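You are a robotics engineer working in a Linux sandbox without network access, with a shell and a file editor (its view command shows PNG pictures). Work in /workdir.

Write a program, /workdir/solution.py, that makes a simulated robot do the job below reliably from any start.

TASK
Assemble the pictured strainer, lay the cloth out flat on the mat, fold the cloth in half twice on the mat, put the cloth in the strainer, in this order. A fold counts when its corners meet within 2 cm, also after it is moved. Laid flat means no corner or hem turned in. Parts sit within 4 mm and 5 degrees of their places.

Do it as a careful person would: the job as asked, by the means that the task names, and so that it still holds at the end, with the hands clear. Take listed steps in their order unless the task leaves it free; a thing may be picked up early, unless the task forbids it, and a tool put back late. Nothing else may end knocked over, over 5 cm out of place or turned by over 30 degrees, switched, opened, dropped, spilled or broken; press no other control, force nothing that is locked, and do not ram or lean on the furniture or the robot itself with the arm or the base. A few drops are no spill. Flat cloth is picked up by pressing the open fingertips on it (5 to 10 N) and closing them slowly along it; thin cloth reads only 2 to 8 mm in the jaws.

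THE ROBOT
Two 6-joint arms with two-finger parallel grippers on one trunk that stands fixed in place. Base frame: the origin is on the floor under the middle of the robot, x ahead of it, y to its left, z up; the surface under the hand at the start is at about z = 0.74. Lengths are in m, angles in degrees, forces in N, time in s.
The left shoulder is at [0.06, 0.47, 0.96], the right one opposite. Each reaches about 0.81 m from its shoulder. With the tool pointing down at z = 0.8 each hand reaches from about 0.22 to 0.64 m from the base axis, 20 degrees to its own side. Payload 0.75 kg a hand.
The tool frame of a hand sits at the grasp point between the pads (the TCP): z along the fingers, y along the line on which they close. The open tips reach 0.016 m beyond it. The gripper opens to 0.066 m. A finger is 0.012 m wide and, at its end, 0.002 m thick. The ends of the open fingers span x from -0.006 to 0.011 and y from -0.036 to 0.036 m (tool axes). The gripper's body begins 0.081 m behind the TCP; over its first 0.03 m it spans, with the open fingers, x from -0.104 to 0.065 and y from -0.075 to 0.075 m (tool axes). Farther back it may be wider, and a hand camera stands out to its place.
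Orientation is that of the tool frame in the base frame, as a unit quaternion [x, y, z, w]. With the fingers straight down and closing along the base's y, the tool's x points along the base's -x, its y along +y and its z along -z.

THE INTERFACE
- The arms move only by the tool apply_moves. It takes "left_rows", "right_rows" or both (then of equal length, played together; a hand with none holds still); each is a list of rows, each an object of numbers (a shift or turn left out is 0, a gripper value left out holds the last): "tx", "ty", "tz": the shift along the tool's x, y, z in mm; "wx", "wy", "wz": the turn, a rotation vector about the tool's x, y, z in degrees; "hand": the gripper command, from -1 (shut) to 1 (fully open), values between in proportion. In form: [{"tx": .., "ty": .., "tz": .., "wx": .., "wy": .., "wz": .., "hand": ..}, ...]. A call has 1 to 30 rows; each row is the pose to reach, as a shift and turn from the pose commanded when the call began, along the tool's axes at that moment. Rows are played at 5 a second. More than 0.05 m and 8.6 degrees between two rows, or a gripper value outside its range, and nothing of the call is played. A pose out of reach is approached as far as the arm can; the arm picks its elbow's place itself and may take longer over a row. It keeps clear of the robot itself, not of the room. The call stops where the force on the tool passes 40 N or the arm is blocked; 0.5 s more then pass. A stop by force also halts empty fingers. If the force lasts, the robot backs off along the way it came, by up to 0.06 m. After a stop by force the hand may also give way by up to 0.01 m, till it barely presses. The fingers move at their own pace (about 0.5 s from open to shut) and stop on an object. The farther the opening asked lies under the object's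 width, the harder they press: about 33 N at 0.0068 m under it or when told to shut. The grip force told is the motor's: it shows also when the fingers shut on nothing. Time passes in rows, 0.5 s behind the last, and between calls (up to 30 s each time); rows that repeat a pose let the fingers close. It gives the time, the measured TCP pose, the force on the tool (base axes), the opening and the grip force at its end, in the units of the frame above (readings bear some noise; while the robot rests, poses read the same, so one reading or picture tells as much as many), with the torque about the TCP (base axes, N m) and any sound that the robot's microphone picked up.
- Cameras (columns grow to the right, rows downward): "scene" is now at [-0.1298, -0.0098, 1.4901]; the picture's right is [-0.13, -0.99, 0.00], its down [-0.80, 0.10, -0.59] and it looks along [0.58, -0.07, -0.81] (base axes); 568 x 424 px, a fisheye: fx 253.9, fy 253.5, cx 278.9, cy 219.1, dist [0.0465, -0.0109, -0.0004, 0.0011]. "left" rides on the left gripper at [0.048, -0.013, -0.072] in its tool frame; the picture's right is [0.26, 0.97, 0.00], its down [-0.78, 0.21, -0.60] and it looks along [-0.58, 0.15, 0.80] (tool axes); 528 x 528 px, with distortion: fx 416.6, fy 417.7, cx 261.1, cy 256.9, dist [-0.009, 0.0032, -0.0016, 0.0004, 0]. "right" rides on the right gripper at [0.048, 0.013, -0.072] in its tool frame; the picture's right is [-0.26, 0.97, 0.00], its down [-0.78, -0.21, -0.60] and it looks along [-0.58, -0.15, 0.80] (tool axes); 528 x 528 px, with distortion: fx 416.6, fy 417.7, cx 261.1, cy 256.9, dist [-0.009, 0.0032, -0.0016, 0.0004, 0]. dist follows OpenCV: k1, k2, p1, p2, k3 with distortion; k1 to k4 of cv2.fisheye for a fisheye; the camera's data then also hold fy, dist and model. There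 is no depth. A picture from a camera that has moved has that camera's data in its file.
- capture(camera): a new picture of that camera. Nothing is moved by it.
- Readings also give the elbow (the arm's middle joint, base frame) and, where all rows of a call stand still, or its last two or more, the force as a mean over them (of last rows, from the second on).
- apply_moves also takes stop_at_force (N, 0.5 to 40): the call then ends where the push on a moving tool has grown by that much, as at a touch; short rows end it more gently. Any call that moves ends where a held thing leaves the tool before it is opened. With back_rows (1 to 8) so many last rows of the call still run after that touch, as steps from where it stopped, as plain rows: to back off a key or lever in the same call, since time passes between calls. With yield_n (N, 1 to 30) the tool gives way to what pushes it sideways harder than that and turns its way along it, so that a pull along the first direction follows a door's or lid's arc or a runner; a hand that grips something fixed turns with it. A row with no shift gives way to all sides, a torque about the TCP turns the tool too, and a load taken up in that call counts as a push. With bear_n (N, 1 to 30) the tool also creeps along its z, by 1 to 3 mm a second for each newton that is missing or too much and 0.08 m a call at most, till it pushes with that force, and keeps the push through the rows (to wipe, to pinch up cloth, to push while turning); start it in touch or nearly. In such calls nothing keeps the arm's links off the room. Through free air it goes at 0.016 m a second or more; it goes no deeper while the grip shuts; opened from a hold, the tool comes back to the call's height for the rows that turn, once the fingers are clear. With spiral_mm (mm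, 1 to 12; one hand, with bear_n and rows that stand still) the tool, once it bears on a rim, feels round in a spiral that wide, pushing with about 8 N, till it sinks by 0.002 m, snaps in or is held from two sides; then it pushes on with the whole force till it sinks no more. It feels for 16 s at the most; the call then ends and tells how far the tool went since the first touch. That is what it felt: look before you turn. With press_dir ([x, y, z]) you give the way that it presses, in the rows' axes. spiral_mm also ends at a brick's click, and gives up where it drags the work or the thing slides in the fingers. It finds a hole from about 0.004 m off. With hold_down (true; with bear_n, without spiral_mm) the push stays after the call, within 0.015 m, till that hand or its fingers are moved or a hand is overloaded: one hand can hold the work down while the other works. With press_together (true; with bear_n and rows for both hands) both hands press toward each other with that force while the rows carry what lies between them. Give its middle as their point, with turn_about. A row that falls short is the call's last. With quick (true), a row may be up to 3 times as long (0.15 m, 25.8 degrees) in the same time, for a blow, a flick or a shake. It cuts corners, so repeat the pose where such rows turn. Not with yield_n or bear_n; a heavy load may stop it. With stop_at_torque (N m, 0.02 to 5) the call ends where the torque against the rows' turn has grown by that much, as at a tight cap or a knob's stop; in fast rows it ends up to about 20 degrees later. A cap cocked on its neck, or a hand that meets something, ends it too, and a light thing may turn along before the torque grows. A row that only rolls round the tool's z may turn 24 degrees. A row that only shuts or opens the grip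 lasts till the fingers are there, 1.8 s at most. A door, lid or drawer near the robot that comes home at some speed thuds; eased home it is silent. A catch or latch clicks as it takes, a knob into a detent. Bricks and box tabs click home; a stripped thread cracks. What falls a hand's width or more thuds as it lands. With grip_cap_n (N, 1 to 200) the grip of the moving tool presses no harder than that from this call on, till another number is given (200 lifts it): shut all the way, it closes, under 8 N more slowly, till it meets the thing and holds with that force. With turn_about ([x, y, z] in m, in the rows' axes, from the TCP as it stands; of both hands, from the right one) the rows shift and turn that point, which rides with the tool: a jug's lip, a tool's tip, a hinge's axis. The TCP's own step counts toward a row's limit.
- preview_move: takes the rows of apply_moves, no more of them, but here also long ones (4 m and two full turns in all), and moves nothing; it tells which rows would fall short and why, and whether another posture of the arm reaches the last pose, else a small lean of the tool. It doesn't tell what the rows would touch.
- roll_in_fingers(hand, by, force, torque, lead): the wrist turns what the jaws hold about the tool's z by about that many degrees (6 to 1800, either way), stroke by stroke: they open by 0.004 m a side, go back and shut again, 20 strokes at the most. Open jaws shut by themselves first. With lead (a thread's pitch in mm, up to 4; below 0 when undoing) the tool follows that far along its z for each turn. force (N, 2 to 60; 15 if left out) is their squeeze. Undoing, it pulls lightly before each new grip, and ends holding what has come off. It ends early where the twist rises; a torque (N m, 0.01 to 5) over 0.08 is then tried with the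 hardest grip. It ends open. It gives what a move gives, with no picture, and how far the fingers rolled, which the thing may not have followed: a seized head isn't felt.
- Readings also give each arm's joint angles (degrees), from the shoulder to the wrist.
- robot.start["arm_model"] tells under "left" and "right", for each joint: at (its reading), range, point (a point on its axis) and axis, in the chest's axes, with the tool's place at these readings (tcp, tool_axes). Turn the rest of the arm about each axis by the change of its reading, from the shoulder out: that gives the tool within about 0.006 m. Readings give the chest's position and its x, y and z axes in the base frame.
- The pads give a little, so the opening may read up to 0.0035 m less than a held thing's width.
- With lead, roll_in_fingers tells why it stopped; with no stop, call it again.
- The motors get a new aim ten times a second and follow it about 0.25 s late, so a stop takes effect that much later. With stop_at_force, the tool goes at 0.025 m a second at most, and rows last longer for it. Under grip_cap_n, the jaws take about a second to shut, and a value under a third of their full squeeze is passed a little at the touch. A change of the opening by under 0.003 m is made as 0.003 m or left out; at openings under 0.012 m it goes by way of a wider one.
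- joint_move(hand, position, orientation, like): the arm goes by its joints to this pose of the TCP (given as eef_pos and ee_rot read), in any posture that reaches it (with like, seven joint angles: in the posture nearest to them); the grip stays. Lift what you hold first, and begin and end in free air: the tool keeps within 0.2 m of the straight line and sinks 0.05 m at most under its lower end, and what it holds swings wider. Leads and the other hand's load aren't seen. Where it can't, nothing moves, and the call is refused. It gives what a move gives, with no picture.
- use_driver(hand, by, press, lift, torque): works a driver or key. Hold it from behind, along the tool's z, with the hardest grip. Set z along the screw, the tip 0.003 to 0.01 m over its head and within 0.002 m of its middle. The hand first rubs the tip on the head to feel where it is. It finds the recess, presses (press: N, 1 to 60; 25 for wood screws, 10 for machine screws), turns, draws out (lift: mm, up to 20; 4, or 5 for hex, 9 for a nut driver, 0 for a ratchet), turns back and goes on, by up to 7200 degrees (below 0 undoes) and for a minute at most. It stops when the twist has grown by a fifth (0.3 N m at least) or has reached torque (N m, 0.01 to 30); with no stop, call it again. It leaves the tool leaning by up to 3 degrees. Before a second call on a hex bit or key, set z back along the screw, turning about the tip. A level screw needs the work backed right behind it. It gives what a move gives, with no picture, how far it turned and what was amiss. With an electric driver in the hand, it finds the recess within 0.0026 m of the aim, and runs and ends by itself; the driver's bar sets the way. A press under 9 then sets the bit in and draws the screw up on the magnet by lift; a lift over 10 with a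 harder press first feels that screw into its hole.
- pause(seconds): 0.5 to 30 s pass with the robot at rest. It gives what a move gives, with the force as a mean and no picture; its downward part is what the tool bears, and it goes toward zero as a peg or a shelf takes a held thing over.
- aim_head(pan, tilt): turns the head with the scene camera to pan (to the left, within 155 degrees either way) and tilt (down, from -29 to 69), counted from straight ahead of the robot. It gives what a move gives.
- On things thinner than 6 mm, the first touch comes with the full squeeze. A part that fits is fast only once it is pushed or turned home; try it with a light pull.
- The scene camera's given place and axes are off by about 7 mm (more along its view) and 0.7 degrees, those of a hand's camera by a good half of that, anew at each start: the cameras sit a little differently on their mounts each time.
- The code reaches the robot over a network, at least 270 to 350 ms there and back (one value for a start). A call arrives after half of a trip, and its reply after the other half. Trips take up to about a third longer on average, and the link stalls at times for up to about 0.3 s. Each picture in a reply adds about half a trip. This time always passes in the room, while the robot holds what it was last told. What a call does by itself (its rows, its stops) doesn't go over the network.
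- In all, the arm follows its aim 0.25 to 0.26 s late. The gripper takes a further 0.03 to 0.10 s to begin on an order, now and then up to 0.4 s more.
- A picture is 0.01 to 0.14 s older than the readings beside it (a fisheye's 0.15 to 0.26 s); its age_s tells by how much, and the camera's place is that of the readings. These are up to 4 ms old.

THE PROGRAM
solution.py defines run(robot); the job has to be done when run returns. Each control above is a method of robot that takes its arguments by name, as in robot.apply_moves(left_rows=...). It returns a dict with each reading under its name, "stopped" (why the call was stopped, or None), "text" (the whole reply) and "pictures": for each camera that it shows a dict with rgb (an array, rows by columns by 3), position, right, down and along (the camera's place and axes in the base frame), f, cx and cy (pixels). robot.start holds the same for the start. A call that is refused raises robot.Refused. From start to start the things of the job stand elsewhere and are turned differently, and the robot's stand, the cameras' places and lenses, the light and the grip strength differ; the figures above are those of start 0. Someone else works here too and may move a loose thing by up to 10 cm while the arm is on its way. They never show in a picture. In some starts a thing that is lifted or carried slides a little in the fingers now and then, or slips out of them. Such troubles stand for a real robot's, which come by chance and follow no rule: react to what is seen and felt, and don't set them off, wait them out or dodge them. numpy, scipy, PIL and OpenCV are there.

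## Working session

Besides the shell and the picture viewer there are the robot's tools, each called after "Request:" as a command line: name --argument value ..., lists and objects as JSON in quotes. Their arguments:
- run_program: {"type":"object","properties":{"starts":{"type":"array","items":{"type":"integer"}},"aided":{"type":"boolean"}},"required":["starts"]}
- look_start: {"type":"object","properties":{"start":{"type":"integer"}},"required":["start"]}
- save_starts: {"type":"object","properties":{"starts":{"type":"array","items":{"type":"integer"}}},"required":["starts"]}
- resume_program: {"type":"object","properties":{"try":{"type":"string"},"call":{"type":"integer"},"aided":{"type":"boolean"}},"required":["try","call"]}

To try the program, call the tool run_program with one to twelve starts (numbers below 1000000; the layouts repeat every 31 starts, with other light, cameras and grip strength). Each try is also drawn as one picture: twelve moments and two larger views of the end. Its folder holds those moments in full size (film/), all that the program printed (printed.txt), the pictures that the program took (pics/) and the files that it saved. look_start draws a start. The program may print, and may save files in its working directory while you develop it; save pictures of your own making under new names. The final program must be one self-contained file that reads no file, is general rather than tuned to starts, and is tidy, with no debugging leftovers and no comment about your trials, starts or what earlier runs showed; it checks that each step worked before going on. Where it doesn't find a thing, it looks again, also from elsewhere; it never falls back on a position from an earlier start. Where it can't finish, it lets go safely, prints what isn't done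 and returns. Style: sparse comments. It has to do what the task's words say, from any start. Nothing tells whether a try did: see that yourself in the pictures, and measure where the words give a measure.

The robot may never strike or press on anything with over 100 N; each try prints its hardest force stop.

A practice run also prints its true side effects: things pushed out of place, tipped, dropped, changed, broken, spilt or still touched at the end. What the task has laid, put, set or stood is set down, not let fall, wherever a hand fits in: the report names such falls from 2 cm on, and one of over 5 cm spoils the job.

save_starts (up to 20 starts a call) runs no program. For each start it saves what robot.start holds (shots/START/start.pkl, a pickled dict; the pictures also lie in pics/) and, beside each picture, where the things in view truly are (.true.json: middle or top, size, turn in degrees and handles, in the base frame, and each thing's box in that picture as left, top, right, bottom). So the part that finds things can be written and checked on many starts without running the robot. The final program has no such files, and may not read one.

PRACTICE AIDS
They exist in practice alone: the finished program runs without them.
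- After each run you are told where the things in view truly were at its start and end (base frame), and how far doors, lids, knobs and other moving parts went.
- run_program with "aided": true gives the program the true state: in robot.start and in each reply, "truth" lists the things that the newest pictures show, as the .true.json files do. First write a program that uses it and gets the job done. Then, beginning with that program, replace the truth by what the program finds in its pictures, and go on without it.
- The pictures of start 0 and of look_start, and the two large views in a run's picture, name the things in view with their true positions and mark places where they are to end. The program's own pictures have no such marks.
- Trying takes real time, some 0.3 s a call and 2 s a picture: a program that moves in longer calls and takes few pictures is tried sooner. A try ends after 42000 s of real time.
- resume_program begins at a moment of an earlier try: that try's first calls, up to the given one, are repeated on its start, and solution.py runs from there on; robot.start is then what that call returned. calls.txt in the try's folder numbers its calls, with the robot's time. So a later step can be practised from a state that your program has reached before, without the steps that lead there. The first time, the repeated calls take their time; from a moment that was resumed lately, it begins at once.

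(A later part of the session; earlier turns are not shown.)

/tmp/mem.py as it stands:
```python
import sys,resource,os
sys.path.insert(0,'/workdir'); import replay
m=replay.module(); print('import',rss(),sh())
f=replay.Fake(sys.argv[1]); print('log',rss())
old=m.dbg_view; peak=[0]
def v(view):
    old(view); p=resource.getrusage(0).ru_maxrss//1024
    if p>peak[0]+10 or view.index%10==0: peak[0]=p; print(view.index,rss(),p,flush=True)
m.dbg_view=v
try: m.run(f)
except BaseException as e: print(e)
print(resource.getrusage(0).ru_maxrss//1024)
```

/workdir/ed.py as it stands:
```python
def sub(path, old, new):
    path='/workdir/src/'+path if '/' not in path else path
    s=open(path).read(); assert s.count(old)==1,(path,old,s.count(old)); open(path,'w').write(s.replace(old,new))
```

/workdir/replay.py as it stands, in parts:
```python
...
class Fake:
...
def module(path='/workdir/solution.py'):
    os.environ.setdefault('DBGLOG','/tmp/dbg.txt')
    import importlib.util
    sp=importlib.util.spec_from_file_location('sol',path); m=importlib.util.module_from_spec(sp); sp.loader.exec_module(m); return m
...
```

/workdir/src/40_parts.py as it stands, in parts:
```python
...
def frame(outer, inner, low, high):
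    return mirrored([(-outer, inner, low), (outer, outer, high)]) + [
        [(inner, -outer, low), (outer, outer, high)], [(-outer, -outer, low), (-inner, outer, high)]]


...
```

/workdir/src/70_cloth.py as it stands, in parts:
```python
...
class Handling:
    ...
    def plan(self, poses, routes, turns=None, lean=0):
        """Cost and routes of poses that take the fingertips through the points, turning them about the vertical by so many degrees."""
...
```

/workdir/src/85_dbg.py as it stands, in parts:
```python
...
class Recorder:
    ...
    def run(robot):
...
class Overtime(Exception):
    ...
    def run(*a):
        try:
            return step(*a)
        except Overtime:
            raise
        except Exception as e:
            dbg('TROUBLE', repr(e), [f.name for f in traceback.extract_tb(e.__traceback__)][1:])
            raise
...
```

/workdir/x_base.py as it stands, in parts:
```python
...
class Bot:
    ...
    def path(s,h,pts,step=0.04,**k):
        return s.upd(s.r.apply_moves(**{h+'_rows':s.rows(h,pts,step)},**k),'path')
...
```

```bash
cd /workdir && cat src/78_fold.py src/90_main.py
```

```text
# ---------------------------------------------------------------- folding and stowing the cloth

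HALF_SIDE, PLEAT = 0.138, 0.015
# A pinch takes only the top layer, so layers are clamped from the side: how far along and in from their corner, and what the jaws then read.
INSET, BITE = 0.03, 0.024
TWO_LAYERS, FOUR_LAYERS = 0.002, 0.0033
# The lower fingertip's way at the mat's edge: how far inward, how high above the table, and the opening.
SETTING = [(-0.03, 0.15, 0.046), (-0.003, 0.012, 0.046), (0, 0, 0.046)]
SHUTTING = [(0.004 * s, 0.006 + 0.009 * s, 0.046 * (1 - s)) for s in (0, 0.3, 0.6, 0.8, 1)]
# Where the other hand may bear on the cloth to push it there: how far along and in from the clamp.
PUSHES = np.array([(0.026, 0.08), (0.024, 0.092), (0.022, 0.105), (0.022, 0.115), (0.01, 0.115)])
Push = collections.namedtuple('Push', 'origin shift swing offsets')
# The hands' routes, and the edges of the lower half that each hand's camera expects: a point, the way out across it, and a weight.
Turnover = collections.namedtuple('Turnover', 'routes edges')
OPEN_FINGERS = Shape([[(-12, -48, -30), (12, 48, 16)]], None, spacing=15)
# Lean, pitch and skew of a hand that reaches in from its side.
ATTITUDES = np.array(list(itertools.product(range(10, 61, 5), range(-20, 41, 5), range(-45, 46, 5))), float)
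# In the sieve the opened fingers leave by way of the corners, so that none is left drooping.
LEAVING = np.array([(0.001, 0.001, 0.002), (-0.037, -0.007, -0.002), (-0.042, -0.024, 0.018), (-0.042, -0.024, 0.11)])
ARC = np.array([0.08, 0.19, 0.32, 0.46, 0.6, 0.74, 0.87, 0.975, 1])


def landing(end, way, length, drag):
    """A way for the fingertips that lays hanging cloth down so that it trails behind them."""
    s = np.linspace(0, 1, 8)[:, None]
    path = end - way * (length + drag) * (1 - s) + UP * (length - 0.004) * (1 - 0.25 * s - 0.75 * s ** 2.5)
    return [path[0] + UP * 0.03, *path]


def arc(first, last):
    return first + (last - first) * ARC[:, None] + np.sin(np.pi * ARC)[:, None] * UP * 0.105


def sideways(arm, point, roll, lean, pitch, skew):
    """The pose of a hand that reaches in from its side, with the fingers above each other, rolled over away from the robot."""
    R = spin(-arm.side * skew) @ tool_down(0, lean, -90 * arm.side) @ turn(-UP * arm.side * np.radians(roll)) @ turn([0, np.radians(pitch), 0])
    return pose(point - R[:, 2] * TIP, R)


def finger_at(arm, tip, width, lean, skew):
    """The sideways pose in which the lower fingertip is at tip."""
    T = sideways(arm, tip, 0, lean, 0, skew)
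    return shifted(T, T[:3, 1] * np.sign(T[2, 1]) * (width / 2 + 0.002))


def open_hand_gap(T, other):
    ends = apply(other.tool(), [[0, y * (other.width / 2 + 0.003), TIP] for y in (1, -1)])
    return min(hand_gap(T, other.tool()), OPEN_FINGERS.distance(T, ends))


def edge_offset(view, point, way, limit):
    """How far beyond the point on the mat, going that way, the cloth ends; at most limit either way. What the fingers hide does not count."""
    offsets = np.arange(-limit, limit, 0.0005)
    pixels = view.project(at(point, MAT_TOP + 0.003) + np.outer(offsets, way))
    evidence = view.sample((paleness(view) - 0.2) * ~view.dark, pixels)
    return offsets[np.argmax(np.cumsum(evidence) - 100 * np.abs(offsets))]


def is_folded(sight, times, ease):
    """Whether the footprint is that of the cloth folded once or twice with its edges together, give or take ease."""
    if not sight.found:
        return False
    _, sides, stray = sight.rectangle(0.5)
    dbg('folded?', times, sight.area, np.round(sides * 1000), stray)  # DBG
    short, long = np.sort(sides).reshape(2, 2)
    if times == 1:
        return np.abs(short - 0.1385).max() < 0.0095 + ease and np.abs(long - 0.281).max() < 0.02 + ease and stray < 0.018 + ease
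    return np.abs(sides - 0.1405).max() < 0.015 + ease and stray < 0.019 + ease


def inner_edge(light, plain):
    """Which cells lie behind the innermost of the faint, straight steps that run nearly along the rows."""
    rise = np.gradient(blur(light, 0.6), axis=0) * plain
    rise = np.minimum(rise - plain * blur(rise, 3) / (blur(plain, 3) + 1e-3), 0.02)
    (rows, columns), slopes = np.indices(light.shape), np.linspace(-0.4, 0.4, 41)
    sheared = [map_coordinates(rise, [rows + slope * (columns - 60), columns], order=1) for slope in slopes]
    scores = uniform_filter1d(sheared, 50)[:, :110, 60:110].max(2)
    best = scores.max(0)
    peaks = np.flatnonzero((best > 0.0055 + 1.2 * np.median(best[60:])) & (best == maximum_filter1d(best, 9)))
    dbg('steps', np.median(best[60:]), [(int(i) // 2 - 15, int(best[i] * 1000)) for i in peaks])  # DBG
    return rows >= (peaks[-1] + slopes[scores[:, peaks[-1]].argmax()] * (columns - 60) if len(peaks) else 0)


def corner_spread(view, quad):
    """How far apart a close view shows the layers' corners to be, at the quad's near right corner."""
    step, cells = 0.0005, np.stack(np.indices((170, 170)), -1)
    pixels = view.project(quad[1] + UP * 0.004 + (cells - 30) * step @ unit(quad[[0, 2]] - quad[1]))
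    cloth = cv2.morphologyEx(np.uint8(view.sample(paleness(view) * bright(view), pixels) > 0.5), cv2.MORPH_OPEN, np.ones((7, 7)))
    plain, light = cv2.erode(cloth * (view.sample(stripes(view), pixels) < 0.05), disc(4)), view.sample(view.light, pixels)
    top = cloth * inner_edge(light, plain) * inner_edge(light.T, plain.T).T
    if not top.any():
        return SIDE
    marks = np.array([min(np.argwhere(mask), key=toward(way)[:2].dot) for mask, way in ((top, 45), (cloth, 25), (cloth, 45), (cloth, 65))])
    return norm(marks[:, None] - marks[None]).max() * step


class Laundry(Spreading):
    def __init__(self, rig, mat, sieve):
        super().__init__(rig, mat, sieve)
        # The strip's open near corner lies by the mat's left edge, and its far end in both arms' reach.
        self.strip_heading = -9 - 140 * self.middle[1]
        self.strip_place = self.middle + [-0.008, MAT_HALF - 0.012 - (spin(self.strip_heading) @ [INSET - HALF_SIDE, HALF_SIDE / 2, 0])[1], 0]
        self.packet_place = self.middle + [-0.085, MAT_HALF - 0.085, 0]
        # Where the free corners of the folded cloth were left.
        self.loose = None
        self.last_seen = None

    def see(self, place, radius):
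        self.last_seen = self.find(place, radius)
        dbg_layers('seen', self)  # DBG
        return self.last_seen

    def find_strainer(self):
        rig, known = self.rig, self.sieve
        for lean in (-18, 0):
            views = rig.look_at(rig.right, known[:3, 3] + UP * 0.036, 0, lean, 0.38, -0.2)
            seen = find_sieve(views, known[:3, 3], known[2, 3]) if views else None
            if seen is not None:
                dbg('strainer', mm(difference(seen, known)))  # DBG
                self.note_strainer(pose(seen[:3, 3], spin(wrap(heading(seen[:, 0]) - heading(known[:, 0]), 90)) @ known[:3, :3]))
                return True
        return False

    def corners_meet(self, arm, quad, corner, yaw, limit):
        """Whether a close look shows the layers together at that corner of the quad."""
        rig, target = self.rig, quad[corner] + unit(quad.mean(0) - quad[corner]) * 0.021 + UP * 0.004
        lift = UP * max(0, SAFE_HEIGHT - 0.064 - target[2])
        above = rig.vantage(arm, target + lift, yaw, 0, 0.16, -0.2)
        if above is None:
            return True
        rig.go({arm: above})
        rig.move(arm, shifted(above, -lift), step=0.02)
        spread = corner_spread(rig.look(arm), np.roll(quad, 1 - corner, 0))
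        dbg('spread', arm.name, corner, spread, limit, int(norm(upright(above)[0]))); dbg_layers('close', self); note('close', index=DBG['pics'], quad=np.roll(quad, 1 - corner, 0), corners=true_corners(self.mat) if truth('cloth') else None)  # DBG
        return spread < limit

    # ------------------------------------------------------------ sliding and clamping

    def sliding_route(self, arm, spot, place, swing, yaw):
        """Cost and poses that draw the open fingertips from the spot to the place, turning them by swing."""
        poses, cost, lean, joints = [], 0, 0, None
        for share in np.linspace(0, 1, 3 + int(abs(swing) / 25)):
            for lean in sorted(range(-48, 49, 4), key=lambda a: abs(a) + 0.5 * abs(a - lean)):
                T = standing(at(spot + (place - spot) * share ** (1 + abs(swing) / 90), MAT_TOP + 0.004), tool_down(yaw + swing * share, lean), 0)
                q = arm.reach(T, margin=3)
                if (q is not None and (joints is None or np.abs(q - joints).max() < 1) and self.crowding(T) < 0.5
                        and all(open_hand_gap(T, other) > 0.008 for other in self.rig.holding)):
                    break
            else:
                return np.inf, arm, None
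            poses, cost, joints = poses + [T], cost + abs(lean), q
        return cost, arm, poses

    def slide(self, origin, shift, swing, offsets=np.zeros((1, 3))):
        """Shift the folded cloth and turn it about the origin, with a free hand at the first of the offsets that it reaches."""
        for offset in offsets:
            options = (self.sliding_route(arm, origin + offset, origin + shift + spin(swing) @ offset, swing, yaw)
                       for arm in self.rig.arms if arm not in self.rig.holding for yaw in range(0, 360, 20))
            for cost, arm, poses in sorted(options, key=lambda option: option[0]):
                if poses and self.way_up({arm: poses[0]}) and self.way_up({arm: poses[-1]}):
                    dbg('slide', arm.name, cost, offset, shift, swing, np.round(poses[-1][:3, 0], 1))  # DBG
                    return self.drag({arm: poses}, FULL_OPEN)
        return False

    def scoop_route(self, quad, inset, overlap, radius=np.inf):
        """Poses that set the left hand's lower finger on the table beside the mat, inset from the cloth's near left corner, and shut the hand.

        Also returns the hand's skew, and the slide that makes the cloth overlap the finger, on a curve of that radius.
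        """
        arm, out, along = self.rig.left, self.mat[:3, 1], unit(quad[3] - quad[0])
        rim, inward, wanted = quad[0] + along * inset, spin(-90) @ along, np.degrees(0.028 / radius) - heading(along)
        for lean, skew in sorted(itertools.product((55, 50, 45), range(0, 36, 5)), key=lambda a: abs(a[1] - wanted) - 3 * a[0]):
            gap = (MAT_HALF + 0.003 + 0.007 * np.sin(np.radians(skew)) - (rim - self.middle) @ out) / (-inward @ out)
            poses = [finger_at(arm, at(rim + inward * (depth - gap), TABLE + z), width, lean, skew) for depth, z, width in SETTING + SHUTTING]
            if all(arm.reach(T, margin=2) is not None and self.crowding(T) < 0.9 for T in poses):
                dbg('scoop', lean, skew, wanted, gap, tips(poses[-1]), np.degrees(arm.reach(poses[-1], margin=2)).round())  # DBG
                length = gap + overlap
                return poses, skew, Push(rim, -inward * length, -np.degrees(length / radius), PUSHES @ [along, inward])
        raise Failed('the hand does not reach the mat\'s edge')

    def squeeze(self, route, marks):
        arm = self.rig.left
        path = self.rig.lines({arm: route}, 0.05)[arm]
        return self.rig.play({arm: path}, {arm: np.interp(np.linspace(0, len(marks) - 1, len(path)), range(len(marks)), [mark[2] for mark in marks])})

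    def back_out(self, route):
        rig = self.rig
        rig.holding = [arm for arm in rig.holding if arm is rig.right]
        self.squeeze(route[-2:len(SETTING) - 1:-1], SHUTTING[-2::-1])
        rig.move(rig.left, shifted(route[len(SETTING)], [0, 0.045, 0.004]), step=0.012)

    def scoop(self, route, push, least):
        """The right hand slides the cloth off the mat's edge onto the left one's lower finger. That hand shuts, and keeps what reads as all layers.

        Returns its picture from before it shut, or None.
        """
        rig, left = self.rig, self.rig.left
        rig.go({left: route[0]}, SETTING[0][2])
        rig.move(left, route[1], step=0.02)
        rig.settle([left], 0.001, 0.7, 3)
        rig.holding = [left]
        done = rig.move(left, route[2], step=0.004) and rig.move(left, route[2], force=-3 * UP)
        dbg('set', mm(difference(left.tool(), route[2])), dbg_lower_tip(left))  # DBG
        done = done and self.slide(*push)
        dbg_layers('pushed', self)  # DBG
        view = rig.look(left)
        done = done and self.squeeze(route[len(SETTING):], SHUTTING) and left.width > least
        dbg_layers('clamped', self); dbg_bite(self, left)  # DBG
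        return view if done else self.back_out(route)

    def rolling_route(self, arm, start, points, rolls, leans, skews):
        """Sideways poses through the points, as near to the wanted attitudes as the arm and the strainer allow, or None."""
        poses, attitude, joints = [], np.array([leans[0], 0, skews[0]]), arm.reach(start, margin=-3)
        for point, roll, lean, skew in zip(points, rolls, leans, skews):
            costs = np.abs(ATTITUDES - [lean, 0, skew]).sum(1) + ((ATTITUDES - attitude) ** 2).sum(1) / 25
            for attitude in ATTITUDES[np.argsort(costs)[:700]]:
                T = sideways(arm, point, roll, *attitude)
                q = arm.reach(T, margin=2) if self.crowding(T) < 0.7 else None
                if q is not None and q[4] > 0.3 and (joints is None or np.abs(q - joints).max() < 1.3):
                    break
            else:
                dbg('no side pose', arm.name, point, roll)  # DBG
                return None
            dbg('side', arm.name, point, int(roll), attitude, np.degrees(q).round()) if os.environ.get('LEGS') else None  # DBG
            poses, joints = poses + [T], q
        return poses

    def unclamp(self, arm, route):
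        """Open a little on the way to the first pose, draw the fingers out to the second, and rise through the rest."""
        rig = self.rig
        dbg_layers('laid', self)  # DBG
        rig.holding = []
        path = rig.lines({arm: route[:1]}, 0.003)[arm]
        rig.play({arm: path}, {arm: np.linspace(0, 0.016, len(path) + 1)[1:]})
        dbg_layers('opened', self)  # DBG
        rig.move(arm, route[1], step=0.008)
        rig.move(arm, *route[2:], step=0.018)
        dbg_layers('released', self)  # DBG

    # ------------------------------------------------------------ first fold

    def fold_once(self, sight, strip):
        """Lift the cloth by a pleat in each hand, so that both halves hang, and lay it down with the fold toward the robot."""
        rig, quad = self.rig, sight.rectangle()[0]
        # The lower half gets a little more, which it loses when its corner is clamped.
        ends = [near + unit(far - near) * (min(norm(far - near) / 2, HALF_SIDE) + more) for near, far, more in zip(quad[:2], quad[:1:-1], (0.003, 0.001))]
        across_sides = spin(90) @ unit([-1, -1, 1, 1] @ sight.quad())
        along, middle = unit(unit(ends[0] - ends[1]) + across_sides), np.mean(ends, 0)
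        pinches = {arm: Pinch(middle + along * arm.side * (norm(ends[0] - middle) - 0.025), heading(along) + 90, 0.04) for arm in rig.arms}
< truncated lines 252-286 >
... corner."""
        tip, fold = quad[corner], quad[corner ^ 1]
        out, along = unit(tip - fold), unit(quad[3 - corner] - tip)
        return self.smooth({self.rig.left: Pinch(tip + along * 0.02 - out * 0.008, heading(out), 0, 0.035, slack=90, press=4),
                            self.rig.right: Pinch(fold + along * 0.02 + out * 0.014, heading(out), 0, slack=90, press=8)}, 0.012, 0)

    def corner_route(self, start, skew, end, along):
        """Poses that roll the corner in the left hand over along the strip and lay it down at the end, and then take the hand away."""
        last, s = at(end, MAT_TOP + 0.016), np.minimum(ARC / ARC[-2], 1)
        away = [last + spin(90) @ along * out + UP * z for out, z in ((-0.003, 0.005), (0.026, 0.006), (0.032, 0.03), (0.032, 0.07), (0.032, 0.11))]
        leans, skews = [60] * 6 + [55, 50, 50, 50, 50, 45, 40, 35], skew - 2 * (skew + heading(along)) * np.r_[s, [1] * 5]
        # Just before the end, the hand turns its camera toward the far hem.
        skews[len(ARC) - 3:len(ARC) - 1] -= [10, 20]
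        for roll in (180, 165, 150):
            rolls = roll * np.r_[s + 0.08 * np.sin(2 * np.pi * s), 1, 1, 0.9, 0.8, 0.7]
            route = self.rolling_route(self.rig.left, start, [*arc(tips(start), last), *away], rolls, leans, skews)
            if route:
                dbg('turnover', roll, int(skews[-1]), -90 - int(heading(route[-6][:3, 2])), int(norm(upright(route[-6])[0])), last)  # DBG
                return route
        raise Failed('the hands do not reach across the cloth')

    def pinch_fold(self, view, expected, skew, more):
        """While the left hand holds its corner, the right one pinches the hem by the fold, and so much more. Returns a Turnover or None."""
        (left, right), sight = self.rig.arms, self.look(expected.mean(0), 0.17)
        if not sight.found:
            return None
        quad, held = sight.fitted(expected), left.tool(left.goal)
        clamp, along = tips(held), unit(quad[2] + quad[3] - quad[0] - quad[1])
        out = spin(90) @ along
        hem, width = INSET + edge_offset(view, clamp - along * INSET - out * 0.005, -along, 0.009), (clamp - quad[1]) @ out
        travel, spot = along * (2 * HALF_SIDE - 2 * hem), clamp + along * (0.025 - hem) + out * (0.016 - width)
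        dbg('pulled', mm(quad - [0, self.middle[1], 0])[:, :2].tolist(), mm(quad[1] - expected[1])[:2], mm([along, out] @ (clamp - quad[1])), heading(expected[3] - expected[0]), heading(along)); dbg_cloth('pulled', self)  # DBG
        dbg('hem', hem, 'width', width)  # DBG
        if abs(width - 0.116) > 0.014:
            return None
        end = clamp + travel
        route = self.corner_route(held, skew, end, along)
        pinches = {right: Pinch(spot + along * more / 2, heading(along), 0.04 + more, 0.017, slack=15)}
        points = arc(at(pinches[right].spot, MAT_TOP + 0.013), at(spot + travel - along * (0.006 + more) + out * 0.004, MAT_TOP + 0.014))
        poses = self.choose(pinches, {right: points})[1]
        taken = poses and self.pinch(pinches, poses, tries=1) and right.width > FIRM
        planned = taken and self.plan({right: right.tool(right.goal)}, {right: points})[1]
        if not planned:
            return self.release(keep=[left]) if poses else None
        dbg_layers('both', self)  # DBG
        edges = {left: [(end + along * (hem - 0.003) - out * 0.015, along, 1), (end + along * 0.015 + out * 0.02, out, 0.5)],
                 right: [(end + along * 0.01 - out * (width + 0.001), -out, 0.5)]}
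        return Turnover({left: route} | planned, edges)

    def turn_over(self, routes, edges):
        """Stop just short of the end, where each hand's camera finds an edge of the lower half, and come down on that."""
        rig, (left, right), last = self.rig, self.rig.arms, len(ARC) - 1
        if not (rig.follow(part(routes, 0, last), 0.014) and left.width > EMPTY):
            return False
        views = {arm: rig.look(arm) for arm in edges}
        shift = sum(way * weight * edge_offset(views[arm], point, way, 0.015) for arm in edges for point, way, weight in edges[arm])
        dbg('aim', mm([edge_offset(views[arm], point, way, 0.015) for arm in edges for point, way, weight in edges[arm]])); dbg_layers('hover', self)  # DBG
        # Taut cloth leaves the lower half alone, but it must be slack when it is let go.
        wanted, span = tips(left.tool(left.goal)) - tips(right.tool(right.goal)), tips(left.tool()) - tips(right.tool())
        slack = unit(at(span, 0)) * np.clip(norm(wanted) - norm(span) + 0.001, 0.006, 0.015)
        dbg('slack', norm(slack))  # DBG
        routes = {arm: [shifted(T, shift + slack * (arm is right)) for T in route[last:]] for arm, route in routes.items()}
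        if not rig.follow(part(routes, 0, 1), 0.01):
            return False
        rig.settle(rig.arms, 0.002, 1, 1)
        dbg_layers('over', self)  # DBG
        rig.play({right: [right.goal] * 3}, {right: [0.01, 0.02, 0.03]})
        T = routes[right][0]
        rig.move(right, standing(at(tips(T), MAT_TOP + 0.005), T[:3, :3], 0.03), step=0.004, force=-3 * UP)
        self.unclamp(left, routes[left][1:])
        self.withdraw([right])
        return True

    def fold_again(self, sight, least):
        """Clamp the strip's open near corner, pinch the other near corner, and lay both on the far ones."""
        quad, turnover = sight.quad(), None
        clamp, skew, push = self.scoop_route(quad, INSET, 0.013, 0.2)
        view = self.scoop(clamp, push, least)
        if not view:
            return False
        expected = push.origin + push.shift + (quad - push.origin) @ spin(push.swing).T
        with contextlib.suppress(Failed):
            for more in (0, 0.006, 0.012):
                turnover = turnover or self.pinch_fold(view, expected, skew, more)
        return self.turn_over(*turnover) if turnover else self.back_out(clamp)

    def pat(self, sight, corner):
        quad = sight.quad()
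        outward = unit(quad[corner] - quad.mean(0))
        return self.smooth_singly(Pinch(quad[corner] - outward * 0.018, heading(outward), 0, slack=90, press=5), 0.013)

    def parted_corners(self, quad, limit):
        """Those of the strip's two open corners at which the halves do not meet."""
        return [corner for corner, yaw in ((3, -105), (0, -75))
                if not self.attempt(self.corners_meet, self.rig.left, quad, corner, self.strip_heading + yaw, limit)]

    def fold_twice(self, sight, ease):
        """Returns the sight of the folded cloth, or None if it has to be laid flat again."""
        strip = self.place - AWAY * 0.03
        done = self.attempt(self.fold_once, sight, strip)
        sight = self.see(strip, 0.17 if done else 0.19)
        self.loose, tolerance, stroked = sight.quad()[3] if done else None, 0.8, False
        for rounds in range(9):
            if not is_folded(sight, 1, max(ease, 0.003) if rounds else ease):
                break
            shift, swing = self.strip_errors(sight.quad())
            dbg('strip errors', mm(shift), swing)  # DBG
            if max(abs(shift[0]) / 0.015, abs(shift[1] - 0.002 * swing) / 0.009, abs(swing) / 5) > tolerance:
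                self.attempt(self.turn_strip, sight)
                sight, tolerance = self.see(self.strip_place, 0.17), tolerance + 0.2
            elif parted := self.parted_corners(sight.quad(), 0.021 + ease if stroked else 0.009):
                if stroked:
                    break
                for corner in parted:
                    self.attempt(self.tauten, sight.quad(), corner)
                    dbg_layers('TAUT', self)  # DBG
                sight, stroked = self.see(self.strip_place, 0.17), True
            else:
                done, tolerance = self.attempt(self.fold_again, sight, TWO_LAYERS - ease / 20), 0.6
                sight = self.see(sight.middle + toward(self.strip_heading) * 0.068 + [0, 0.02, 0], 0.12) if done else self.see(sight.middle, 0.17)
            self.loose = sight.quad()[3]
        if sight.area > 0.36:
            return None
        for corner in (2, 3):
            self.attempt(self.pat, sight, corner)
        return self.see(sight.middle, 0.12)

    # ------------------------------------------------------------ stowing

    def ways_into_sieve(self, start, skew, inset):
        """The left hand's route that hangs the cloth up with its free corners to the right, and the right hand's that takes it there into the sieve."""
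        (left, right), first, aloft = self.rig.arms, tips(start), np.array([0.43, 0.04, 1.0])
        s = np.linspace(0, 1, 7)[1:]
        up = self.rolling_route(left, start, first + (aloft - first) * np.c_[s ** 2, s ** 2, s], 90 * s ** 2, 55 - 35 * s, skew * (1 - s))
        if not up:
            raise Failed('the hand does not get the cloth up')
        taken = sideways(right, apply(up[-1], [inset - BITE, 0, TIP + 0.015]), 90, 55, 0, 0)
        slant = wrap(heading(self.sieve[:, 0]), 90)
        way = toward(slant - 135)
        path = landing(self.sieve[:3, 3] + way * 0.052 + UP * (MESH_HEIGHT + 0.018), way, 0.157, 0.02)
        points = [*np.linspace(tips(taken), path[0] + UP * 0.02, 5)[1:], *path[1:]]
        points += list(path[-1] + LEAVING @ spin(slant).T)
        s = np.clip(np.arange(1, len(points) + 1) / 4, 0, 1)
        # In this attitude the cloth bends across its diagonal, which does not shift the layers on each other.
        down = self.rolling_route(right, taken, points, 90 - 50 * s, 55 - 10 * s, slant * s)
        if not down:
            raise Failed('the hand does not reach into the strainer')
        dbg('leans', [int(norm(upright(T)[0])) for T in up + down], int(heading(down[-5][:3, 2])), hand_gap(up[-1], taken))  # DBG
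        return up, [taken, *down]

    def hand_over(self, taken, least):
        rig, (left, right) = self.rig, self.rig.arms
        rig.go({right: backed(taken, 0.06)})
        rig.settle(rig.arms, 0.002, 1, 2)
        dbg_layers('offered', self); dbg_bite(self, left)  # DBG
        if not (rig.move(right, taken, step=0.012) and rig.grip([right], 0) and right.width > least):
            dbg_layers('missed', self)  # DBG
            rig.grip([right], FULL_OPEN)
            rig.move(right, backed(taken, 0.06))
            rig.park(right)
            return False
        dbg_layers('clamped', self); dbg_bite(self, right)  # DBG
        rig.holding = [right]
        rig.grip([left], 0.03)
        rig.move(left, shifted(left.tool(left.goal), [0, 0.04, 0.04]), step=0.015)
        rig.park(left)
        return True

    def lift_into_sieve(self, sight, least):
        """Clamp the cloth by its stack of free corners, pass it to the right hand, and lay it into the sieve."""
        rig, inset = self.rig, 0.046
        clamp, skew, push = self.scoop_route(sight.quad(), inset, 0.016)
        up, down = self.ways_into_sieve(clamp[-1], skew, inset)
        if not self.scoop(clamp, push, least):
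            return False
        rig.park(rig.right)
        if not (rig.move(rig.left, *up, step=0.018) and self.hand_over(down[0], least) and rig.move(rig.right, *down[1:5], step=0.018)):
            return False
        rig.rest(0.8)
        dbg_layers('hung', self)  # DBG
        if not (self.has_cloth() and rig.move(rig.right, *down[5:-4], step=0.016) and self.has_cloth()):
            return False
        self.unclamp(rig.right, down[-4:])
        return True

    def stow(self, sight, ease):
        """Bring the folded cloth to the mat's left edge, free corners first, and lift it into the sieve. True if it was let go there."""
        tolerance = 0.8
        for rounds in range(8):
            quad = sight.quad()
            middle, self.loose = quad.mean(0), min(quad, key=lambda p: norm(p - self.loose))
            if not is_folded(sight, 2, max(ease, 0.003) if rounds else ease):
                return False
            shift, swing = at(self.packet_place - middle, 0), wrap(135 - heading(self.loose - middle))
            dbg('packet errors', mm(shift), swing)  # DBG
            if max(norm(shift) / 0.013, abs(swing) / 7) < tolerance:
                if self.attempt(self.lift_into_sieve, sight, FOUR_LAYERS - ease / 20):
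                    return True
                tolerance = 0.6
            elif self.attempt(self.slide, middle, shift, swing):
                self.loose, middle, tolerance = self.packet_place + spin(swing) @ (self.loose - middle), self.packet_place, tolerance + 0.2
            sight = self.see(middle, 0.12)
        return False

    def lies_in_sieve(self, ease):
        """Pat the free corners down, and see that the cloth is inside the walls with these corners together."""
        sight = self.see(self.sieve[:3, 3], 0.12)
        is_folded(sight, 2, 0)  # DBG
        if square_distance(self.sieve, sight.outline).max() < 0.108:
            self.attempt(self.pat, sight, 1)
            sight = self.see(self.sieve[:3, 3], 0.12)
        quad = sight.quad()
        self.loose = quad[1]
        if square_distance(self.sieve, sight.outline).max() > 0.108 or not 0.19 < sight.area < 0.34:
            return False
        dbg('in sieve', square_distance(self.sieve, sight.outline).max(), sight.area, is_folded(sight, 2, 0))  # DBG
        return self.attempt(self.corners_meet, self.rig.right, quad, 1, 15, 0.02 + ease)


# ---------------------------------------------------------------- the job

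STEPS = ['assemble the strainer', 'lay the cloth flat', 'fold the cloth twice', 'put the cloth in the strainer']


def do_laundry(work, done):
    """A cloth that does not come out neatly is laid flat again; after some tries the limits are eased."""
    work.last_seen = work.find()
    for ease in (0, 0, 0, 0.001, 0.003, 0.02):
        del done[1:]
        ease = max(ease, DBG['ease'])  # DBG
        sight = work.spread(work.last_seen, work.loose)
        dbg_cloth('FLAT', work)  # DBG
        done.append(STEPS[1])
        work.attempt(work.find_strainer)
        sight = work.fold_twice(sight, ease)
        if sight and is_folded(sight, 2, ease):
            done.append(STEPS[2])
            work.attempt(work.find_strainer)
            if work.stow(sight, ease) and work.lies_in_sieve(ease):
                dbg('FINISHED')  # DBG
                return done.append(STEPS[3])
        dbg('AGAIN', ease); DBG.update(limit=DBG['again'])  # DBG
    raise Failed('the cloth did not come out neatly')


def run(robot):
    rig, done = Rig(robot), []
    try:
        mat = calibrate(rig)
        sieve = assemble(rig, mat)
        done.append(STEPS[0])
        dbg_keep(rig, mat, sieve)  # DBG
        do_laundry(Laundry(rig, mat, sieve), done)
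    except rig.troubles as trouble:
        dbg('FAILED', traceback.format_exc())  # DBG
        print(f'Stopped because {trouble}. Not done: {", ".join(STEPS[len(done):])}.')
    with contextlib.suppress(*rig.troubles):
        rig.park()
```

```bash
cd /workdir && cat src/30_calibration.py; sed -n 98,125p src/15_shapes.py; free -m
```

```text
# ---------------------------------------------------------------- calibration on the mat

ON_TABLE = [0.02, 0.02, 1e-5, 1e-5, 1e-5, 0.1]
MAT = Shape([[(-175, -175, -4), (175, 175, 0)]], woodiness, lambda p: np.abs(p[:, :2]).min(1) < 155, spacing=10)
MAT_OFF_SIEVE = Shape(MAT.boxes * 1000, woodiness, lambda p: (np.abs(p[:, :2]).min(1) < 155) & (p[:, 1] < 140), spacing=10)
MAT_HALF = 0.175
MAT_COLOUR = np.exp([0.24, 0.0, -0.44])
# Point looked at (from the mat's middle, y toward the arm), yaw from the arm's bearing, lean, sideways lean, distance.
CALIBRATION_VIEWS = [(-0.02, 0.03, 0, 5, 0, 0.42), (-0.10, 0.10, -50, -15, 10, 0.30), (0.04, 0.08, 45, 0, -15, 0.30),
                     (-0.06, 0.02, 10, 25, 0, 0.24), (-0.08, 0.08, 95, -10, -20, 0.32), (0.03, 0.10, -90, -10, 22, 0.28),
                     (-0.10, 0.11, 0, -28, 0, 0.24), (0.00, 0.02, -35, 12, 25, 0.34)]


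def mat_in(view):
    plan = Plan([0.5, 0, MAT_TOP], 0.4, 0.7, 0.005)
    bands = [(1, 0, 170, 0, 170), (-0.4, 182, 205, 0, 170), (-0.4, 0, 170, 182, 205)]
    return best_pose(plan, *search(plan, hull(plan, [view], woodiness), bands, range(-42, 45, 3)), MAT_TOP)


def find_mat(rig):
    for tilt in (45, 52, 38):
        rig.take(rig.robot.aim_head(pan=0, tilt=tilt))
        view = rig.look()
        T, score = mat_in(view)
        dbg('mat', score, T[:3, 3], heading(T[:, 0]))  # DBG
        if score > 0.45:
            return T, view
    raise Failed('the mat was not found')


def white_balance(views, mat):
    plan = Plan(mat[:3, 3], 0.13, 0.13, 0.01)
    colours = np.concatenate([rgb[seen] for rgb, seen in (plan.map(view, view.raw) for view in views)])
    colours = colours[(colours.max(1) < 245) & (colours.min(1) > 40)]
    if len(colours) < 50:
        return np.ones(3)
    return np.clip(MAT_COLOUR / np.median(colours / colours[:, 1:2], 0), 0.85, 1.15)


def cork_matches(views, mat, span):
    """Pairs of rays, from two views each, that meet the same spot of the mat's grain."""
    plan, half = Plan(mat[:3, 3], 0.19, 0.19, 0.0008), 20
    grain, clear, detail = [], [], []
    for view in views:
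        grey, wood, seen = plan.map(view, view.raw[..., 1:].mean(2), woodiness(view))
        detail.append((view.eye[2] - MAT_TOP) / norm(plan.points - view.eye) ** 2)
        good = seen & (blur(wood, 2) > 0.3) & (detail[-1] > 1.2)
        grain.append((blur(grey, 1.2) - blur(grey, 5)) * good)
        clear.append(cv2.erode(good.astype(np.uint8), np.ones((2 * half + 7,) * 2)))
    spots = [[] for _ in views]
    pairs = []
    for i, j in itertools.product(range(62, plan.shape[0] - 61, 35), repeat=2):
        seen = [k for k in range(len(views)) if clear[k][i, j]]
        if len(seen) < 2:
            continue
        first = max(seen, key=lambda k: detail[k][i, j])
        patch = grain[first][i - half:i + half + 1, j - half:j + half + 1]
        spots[first].append((i, j))
        for k in set(seen) - {first}:
            wide = half + span
            score = cv2.matchTemplate(grain[k][i - wide:i + wide + 1, j - wide:j + wide + 1], patch, cv2.TM_CCOEFF_NORMED)
            a, b = np.unravel_index(np.argmax(score), score.shape)
            if score[a, b] > 0.45 and 0 < min(a, b) and max(a, b) < 2 * span:
                fine = [(s[0] - s[2]) / (2 * (s[0] - 2 * s[1] + s[2]) - 1e-9) for s in (score[a - 1:a + 2, b], score[a, b - 1:b + 2])]
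                spots[k].append((i + a - span + fine[0], j + b - span + fine[1]))
                pairs.append([(first, len(spots[first]) - 1), (k, len(spots[k]) - 1)])
    rays = [view.own_rays(view.project(plan.place(s))) if s else np.zeros((0, 3)) for view, s in zip(views, spots)]
    offsets = np.cumsum([0] + [len(s) for s in spots])
    return rays, np.array([[offsets[k] + n for k, n in pair] for pair in pairs], int).reshape(-1, 2)


def calibrate(rig):
    """Find the errors of both arms and all cameras from pictures of the mat. Returns the mat's pose."""
    rig.park()
    mat, scene = find_mat(rig)
    rig.scene_balance = white_balance([scene], mat)
    views = []
    for arm in rig.arms:
        own = []
        for dx, dy, yaw, lean, sideways, distance in CALIBRATION_VIEWS:
            for inward in np.arange(0, 0.2, 0.02):
                target = mat[:3, 3] + [dx, dy * arm.side, 0]
                target -= toward(arm.bearing(target)) * inward
                look = arm.bearing(target) + yaw * arm.side
                R = turn(toward(look) * np.radians(-sideways * arm.side)) @ tool_down(look, lean)
                T = arm.viewpoint(target, R, distance)
                if arm.reach(T, margin=6) is not None:
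                    rig.travel({arm: T})
                    own.append(rig.look(arm))
                    break
        rig.park(arm)
        brightest = np.sort([blur(view.raw.max(2), 1) for view in own], 0)[-2]
        arm.fingers = cv2.dilate(cv2.morphologyEx((brightest < 105).astype(np.uint8), cv2.MORPH_OPEN, disc(4)), disc(4)) > 0
        arm.balance = white_balance(own, mat)
        for view in own:
            view.hidden = arm.fingers
            view.develop(arm.balance)
        views += own
    scene.develop(rig.scene_balance)

    def use(x):
        for arm, errors in zip(rig.arms, (x[:18], x[18:36])):
            arm.set_errors(errors * ERROR_SPREAD)
        for view in views:
            view.T = view.arm.tool(view.q) @ view.arm.mount
        rig.scene_error = x[36:42] * np.r_[[0.006] * 3, [0.01] * 3]
        scene.T = nudged(scene.given, rig.scene_error)
        return nudged(mat, np.r_[x[42:44] * 0.03, 0, 0, 0, x[44] * 0.05])

    def residuals(x):
        S = use(x)
        r = [misfit(view, S, edges) / 2 for view, edges in zip(views + [scene], outlines)]
        if len(pairs):
            spots = np.concatenate([view.land(own, MAT_TOP) for view, own in zip(views, rays)])
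            r.append((spots[pairs[:, 0]] - spots[pairs[:, 1]])[:, :2].ravel() / 0.0008)
        return np.concatenate(r)

    x = np.zeros(45)
    x = x + DBG.get('x0', 0)  # DBG
    for coarse in (MAT_OFF_SIEVE, MAT, MAT_OFF_SIEVE, MAT):
        pairs = []
        for reach, span, scale in ((0.06, 0, 15), (0.04, 0, 6), (0.025, 0, 3), (0.012, 0, 2),
                                   (0.006, 24, 2), (0.004, 16, 1), (0.003, 6, 0.4)):
            S = use(x)
            outlines = [(MAT if span else coarse).edges(view, S, reach, innermost=True) for view in views + [scene]]
            if span:
                rays, pairs = cork_matches(views, S, span)
            x = least_squares(residuals, x, scale, 3)
            dbg('calib', reach, len(pairs), np.median(np.abs(residuals(x))), np.percentile(np.abs(residuals(x)), 90))  # DBG
        if np.percentile(np.abs(residuals(x)), 90) < 1.2:
            break
    if np.median(np.abs(residuals(x))) > 0.6:
        raise Failed('the arms could not be calibrated on the mat')
    dbg('errors', x, use(x)[:3, 3])  # DBG
    return use(x)


def search(plan, image, bands, angles):
    """Best score and angle in each cell for a pattern of bands (weight, from and to |x|, from and to |y|; mm)."""
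    size = int(np.hypot(max(b[2] for b in bands), max(b[4] for b in bands)) / 1000 / plan.step) + 1
    grid = np.stack(np.mgrid[-size:size + 1, -size:size + 1], -1) * plan.step * 1000
    scores = []
    for angle in angles:
        x, y = np.abs(grid @ spin(angle)[:2, :2]).transpose(2, 0, 1)
        masks = [(x >= x0) & (x <= x1) & (y >= y0) & (y <= y1) for _, x0, x1, y0, y1 in bands]
        kernel = sum(band[0] * mask / mask.sum() for band, mask in zip(bands, masks))
        scores.append(cv2.filter2D(np.float32(image), -1, np.float32(kernel), borderType=cv2.BORDER_CONSTANT))
    return np.max(scores, 0), np.asarray(angles)[np.argmax(scores, 0)]


def best_pose(plan, score, angle, z=TABLE):
    cell = np.unravel_index(np.argmax(score), score.shape)
    return pose(at(plan.place(cell), z), spin(angle[cell])), score[cell]


def hull(plan, views, feature, alike=()):
    """The least of a feature over the views that see each cell with none of the like things in their line of sight."""
    least = np.full(plan.shape, np.inf)
    for view in views:
        value, seen = plan.map(view, feature(view))
        for shape, T in alike:
            check = seen & (value > 0.1)
            seen[check] = np.isinf(shape.depth(T, view.eye, plan.points[check]))
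        least[seen] = np.minimum(least, value)[seen]
               total        used        free      shared  buff/cache   available
Mem:            3984         365        3111          13         758        3619
Swap:              0           0           0
```

```bash
cd /workdir && sed -n 243,290p src/78_fold.py; sh dd.sh one 2>&1 | tail -30
```

```text
    def fold_once(self, sight, strip):
        """Lift the cloth by a pleat in each hand, so that both halves hang, and lay it down with the fold toward the robot."""
        rig, quad = self.rig, sight.rectangle()[0]
        # The lower half gets a little more, which it loses when its corner is clamped.
        ends = [near + unit(far - near) * (min(norm(far - near) / 2, HALF_SIDE) + more) for near, far, more in zip(quad[:2], quad[:1:-1], (0.003, 0.001))]
        across_sides = spin(90) @ unit([-1, -1, 1, 1] @ sight.quad())
        along, middle = unit(unit(ends[0] - ends[1]) + across_sides), np.mean(ends, 0)
        pinches = {arm: Pinch(middle + along * arm.side * (norm(ends[0] - middle) - 0.025), heading(along) + 90, 0.04) for arm in rig.arms}
        path = landing(strip - AWAY * (SIDE / 4 - PLEAT) + UP * 0.009, -AWAY, HALF_SIDE - PLEAT, 0.025)
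        path = [middle + UP * 0.04, *np.linspace(at(middle, path[0][2]), path[0], 4), *path[1:]]
        swings = np.clip((np.arange(len(path)) - 1) / 3, 0, 1) * wrap(90 - heading(along))
        routes = {arm: [p + spin(s) @ (pinch.spot - middle) for p, s in zip(path, swings)] for arm, pinch in pinches.items()}
        turns = dict.fromkeys(pinches, swings)
        poses = self.choose(pinches, routes, turns)[1]
        if not poses:
            raise Failed('the hands do not reach across the cloth')
        dbg_mark(self, quad)  # DBG
        if not (self.pinch(pinches, poses) and self.carry(part(routes, 0, 2), step=0.018) and self.carry(part(routes, 2, 5), part(turns, 2, 5), 0.018)):
            return False
        rig.rest(0.8)
        dbg_layers('lifted', self)  # DBG
        return self.lay(part(routes, 5), -AWAY, SWEEP)

    # ------------------------------------------------------------ second fold

    def strip_errors(self, quad):
        """How far the strip must be shifted and turned to lie in its place, with the fold to the right."""
        lengthwise = max(quad[0] + quad[3] - quad[1] - quad[2], quad[2] + quad[3] - quad[0] - quad[1], key=norm)
        return at(self.strip_place - quad.mean(0), 0), (self.strip_heading - heading(lengthwise) + 45) % 180 - 45

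    def turn_strip(self, sight):
        quad = sight.quad()
        middle, (shift, swing) = quad.mean(0), self.strip_errors(quad)
        shares = np.linspace(0, 1, int(abs(swing) / 15) + 3)
        dbg('turn strip', mm(shift), swing)  # DBG
        for length in np.copysign(0.075, swing - 25) * np.array([1, -1]):
            offset = spin(self.strip_heading - swing) @ [length, -0.025, 0]
            with contextlib.suppress(Failed):
                return self.draw({self.rig.left: middle - offset, self.rig.right: middle + offset}, middle + np.outer(shares, shift), swing * shares)
        return self.slide(middle, shift, swing)

    def tauten(self, quad, corner):
        """The right hand holds the strip down by its fold, while the left one strokes the upper half out to that corner."""
        tip, fold = quad[corner], quad[corner ^ 1]
        out, along = unit(tip - fold), unit(quad[3 - corner] - tip)
        return self.smooth({self.rig.left: Pinch(tip + along * 0.02 - out * 0.008, heading(out), 0, 0.035, slack=90, press=4),
                            self.rig.right: Pinch(fold + along * 0.02 + out * 0.014, heading(out), 0, slack=90, press=8)}, 0.012, 0)
-0.05 one True rows 95 cpu 2.5 {'jump': 0.166, 'gap': 0.015}
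0.0 one True rows 97 cpu 1.2 {'jump': 0.244, 'gap': 0.03}
0.05 one True rows 96 cpu 2.4 {'jump': 0.205, 'gap': 0.014}
0.1 one True rows 95 cpu 2.4 {'jump': 0.207, 'gap': 0.019}
```

```bash
cd /workdir && sed -n 1,40p src/15_shapes.py; cat > /tmp/mem3.py <<'E'
import sys,resource,os
sys.path.insert(0,'/workdir'); import replay
m=replay.module()
f=replay.Fake(sys.argv[1])
peak=[0]
def prof(frame,event,arg):
    if event in('return','c_return') and 'solution' in frame.f_code.co_filename:
        p=resource.getrusage(0).ru_maxrss//1024
        if p>peak[0]+8: peak[0]=p; print(p,frame.f_code.co_name,frame.f_lineno,frame.f_back.f_code.co_name,flush=True)
old=m.dbg_view
def v(view):
    old(view)
    if view.index>24: os._exit(0)
m.dbg_view=v
sys.setprofile(prof)
m.run(f)
E
timeout 500 python3 /tmp/mem3.py runs/074_start263 | tail -12
```

```text
# ---------------------------------------------------------------- fitting shapes to pictures

class Shape:
    """A rigid thing made of boxes (low corner, high corner; mm), with points along their edges."""

    def __init__(self, boxes, feature, keep=None, spacing=6):
        self.boxes = np.array(boxes, float) / 1000
        self.feature = feature
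        points, tangents = [], []
        for box in self.boxes:
            for axis, ends in itertools.product(range(3), itertools.product((0, 1), repeat=2)):
                length = box[1, axis] - box[0, axis]
                count = int(length * 1000 / (spacing if length > 0.04 else 3))
                edge = np.tile(box[np.insert(ends, axis, 0), range(3)], (count, 1))
                edge[:, axis] += (np.arange(count) + 0.5) * length / max(count, 1)
                points.append(edge)
                tangents.append(np.tile(np.eye(3)[axis], (count, 1)))
        points, tangents = np.concatenate(points), np.concatenate(tangents)
        kept = np.ones(len(points), bool) if keep is None else keep(points * 1000)
        self.points, self.tangents = points[kept], tangents[kept]

    def depth(self, T, eye, targets):
        """How far along the rays from the eye to the targets the thing is met (1 is at the target)."""
        origin = apply(inverse(T), eye)
        rays = apply(inverse(T), targets) - origin
        t = (self.boxes - origin)[None] / np.where(np.abs(rays) < 1e-9, 1e-9, rays)[:, None, None]
        enter, leave = t.min(2).max(2), t.max(2).min(2)
        return np.where((enter < leave) & (leave > 0), enter, np.inf).min(1)

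    def outline(self, view, T, others=()):
        """The edge points on the visible silhouette: their indices, pixels and outward pixel normals."""
        P = apply(T, self.points)
        side = unit(np.cross(self.tangents @ T[:3, :3].T, P - view.eye)) * 0.0005
        a, b = (np.isfinite(self.depth(T, view.eye, P + s * side)) for s in (1, -1))
        on = a != b
        P, side, tangents = P[on], (side * np.where(a, -1, 1)[:, None])[on], self.tangents[on] @ T[:3, :3].T
        beyond = P + side * norm(P - view.eye)[:, None] / view.f[0] * 5000
        free = ~np.isfinite(self.depth(T, view.eye, beyond))
        for shape, S in others:
175 calibrate 832 run
185 develop 141 __init__
196 develop 141 __init__
206 develop 141 __init__
227 calibrate 832 run
240 project 164 map
249 project 164 map
260 project 164 map
271 project 164 map
280 project 164 map
292 search 320 rail_guesses
374 search 320 rail_guesses
```

```bash
cd /workdir && python3 - <<'E'
from ed import sub
sub('15_shapes.py',"""    scores = []
    for angle in angles:""","""    best, best_angle = np.full(plan.shape, -np.inf), np.zeros(plan.shape)
    for angle in angles:""")
sub('15_shapes.py',"""        scores.append(cv2.filter2D(np.float32(image), -1, np.float32(kernel), borderType=cv2.BORDER_CONSTANT))
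    return np.max(scores, 0), np.asarray(angles)[np.argmax(scores, 0)]""","""        score = cv2.filter2D(np.float32(image), -1, np.float32(kernel), borderType=cv2.BORDER_CONSTANT)
        best_angle[score > best] = angle
        best = np.maximum(best, score)
    return best, best_angle""")
E
grep -n "search(" src/*.py; grep -n "limit\|again" src/85_dbg.py; python3 build.py src/90_main.py && time python3 /tmp/mem.py runs/074_start263 | tr '\n' ';'
```

```text
src/15_shapes.py:99:def search(plan, image, bands, angles):
src/30_calibration.py:19:    return best_pose(plan, *search(plan, hull(plan, [view], woodiness), bands, range(-42, 45, 3)), MAT_TOP)
src/40_parts.py:45:    return best_pose(plan, *search(plan, image, bands, range(-42, 45, 3)))
src/40_parts.py:93:    score, angle = search(plan, image, bands, np.arange(-90, 90, 1.5))
src/40_parts.py:151:    T, score = best_pose(plan, *search(plan, hull(plan, views, smoothness), bands, np.arange(-90, 90)))
src/40_parts.py:168:    T, score = best_pose(plan, *search(plan, ridge, bands, np.arange(-45, 45, 1.5)), z)
src/50_assembly.py:240:                fallen = search(views[0])
5:DBG = dict(pics_on=True, zed=None, hems=0, limit=2300, again=2300, ease=0, calls=[], notes=[], t=0.0, truth={}, n=0, pics=0, file=None, draw=os.environ.get('DRAW'))
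197:    if DBG['t'] > DBG['limit'] or os.path.exists('/workdir/STOP'):
import 84 43;log 95;1 104 108;3 117 122;5 128 133;8 144 149;10 164 174;13 180 185;16 196 201;18 110 281;20 116 281;30 111 281;40 111 281;50 112 281;60 192 281;70 228 281;76 227 293;80 246 293;82 254 308;316;
real	1m4.992s
user	0m58.635s
sys	0m8.338s
```

```bash
cd /workdir && sed -i 's/limit=2300, again=2300/limit=1750, again=1750/' src/85_dbg.py && python3 build.py src/90_main.py && rm -rf src_v077 && cp -r src src_v077 && ls STOP 2>/dev/null; (nohup sh -c 'while true; do echo $(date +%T) $(free -m | awk "NR==2{print \$3, \$7}"); sleep 10; done' > /tmp/memlog.txt 2>&1 &)
```

```text
(no output)
```

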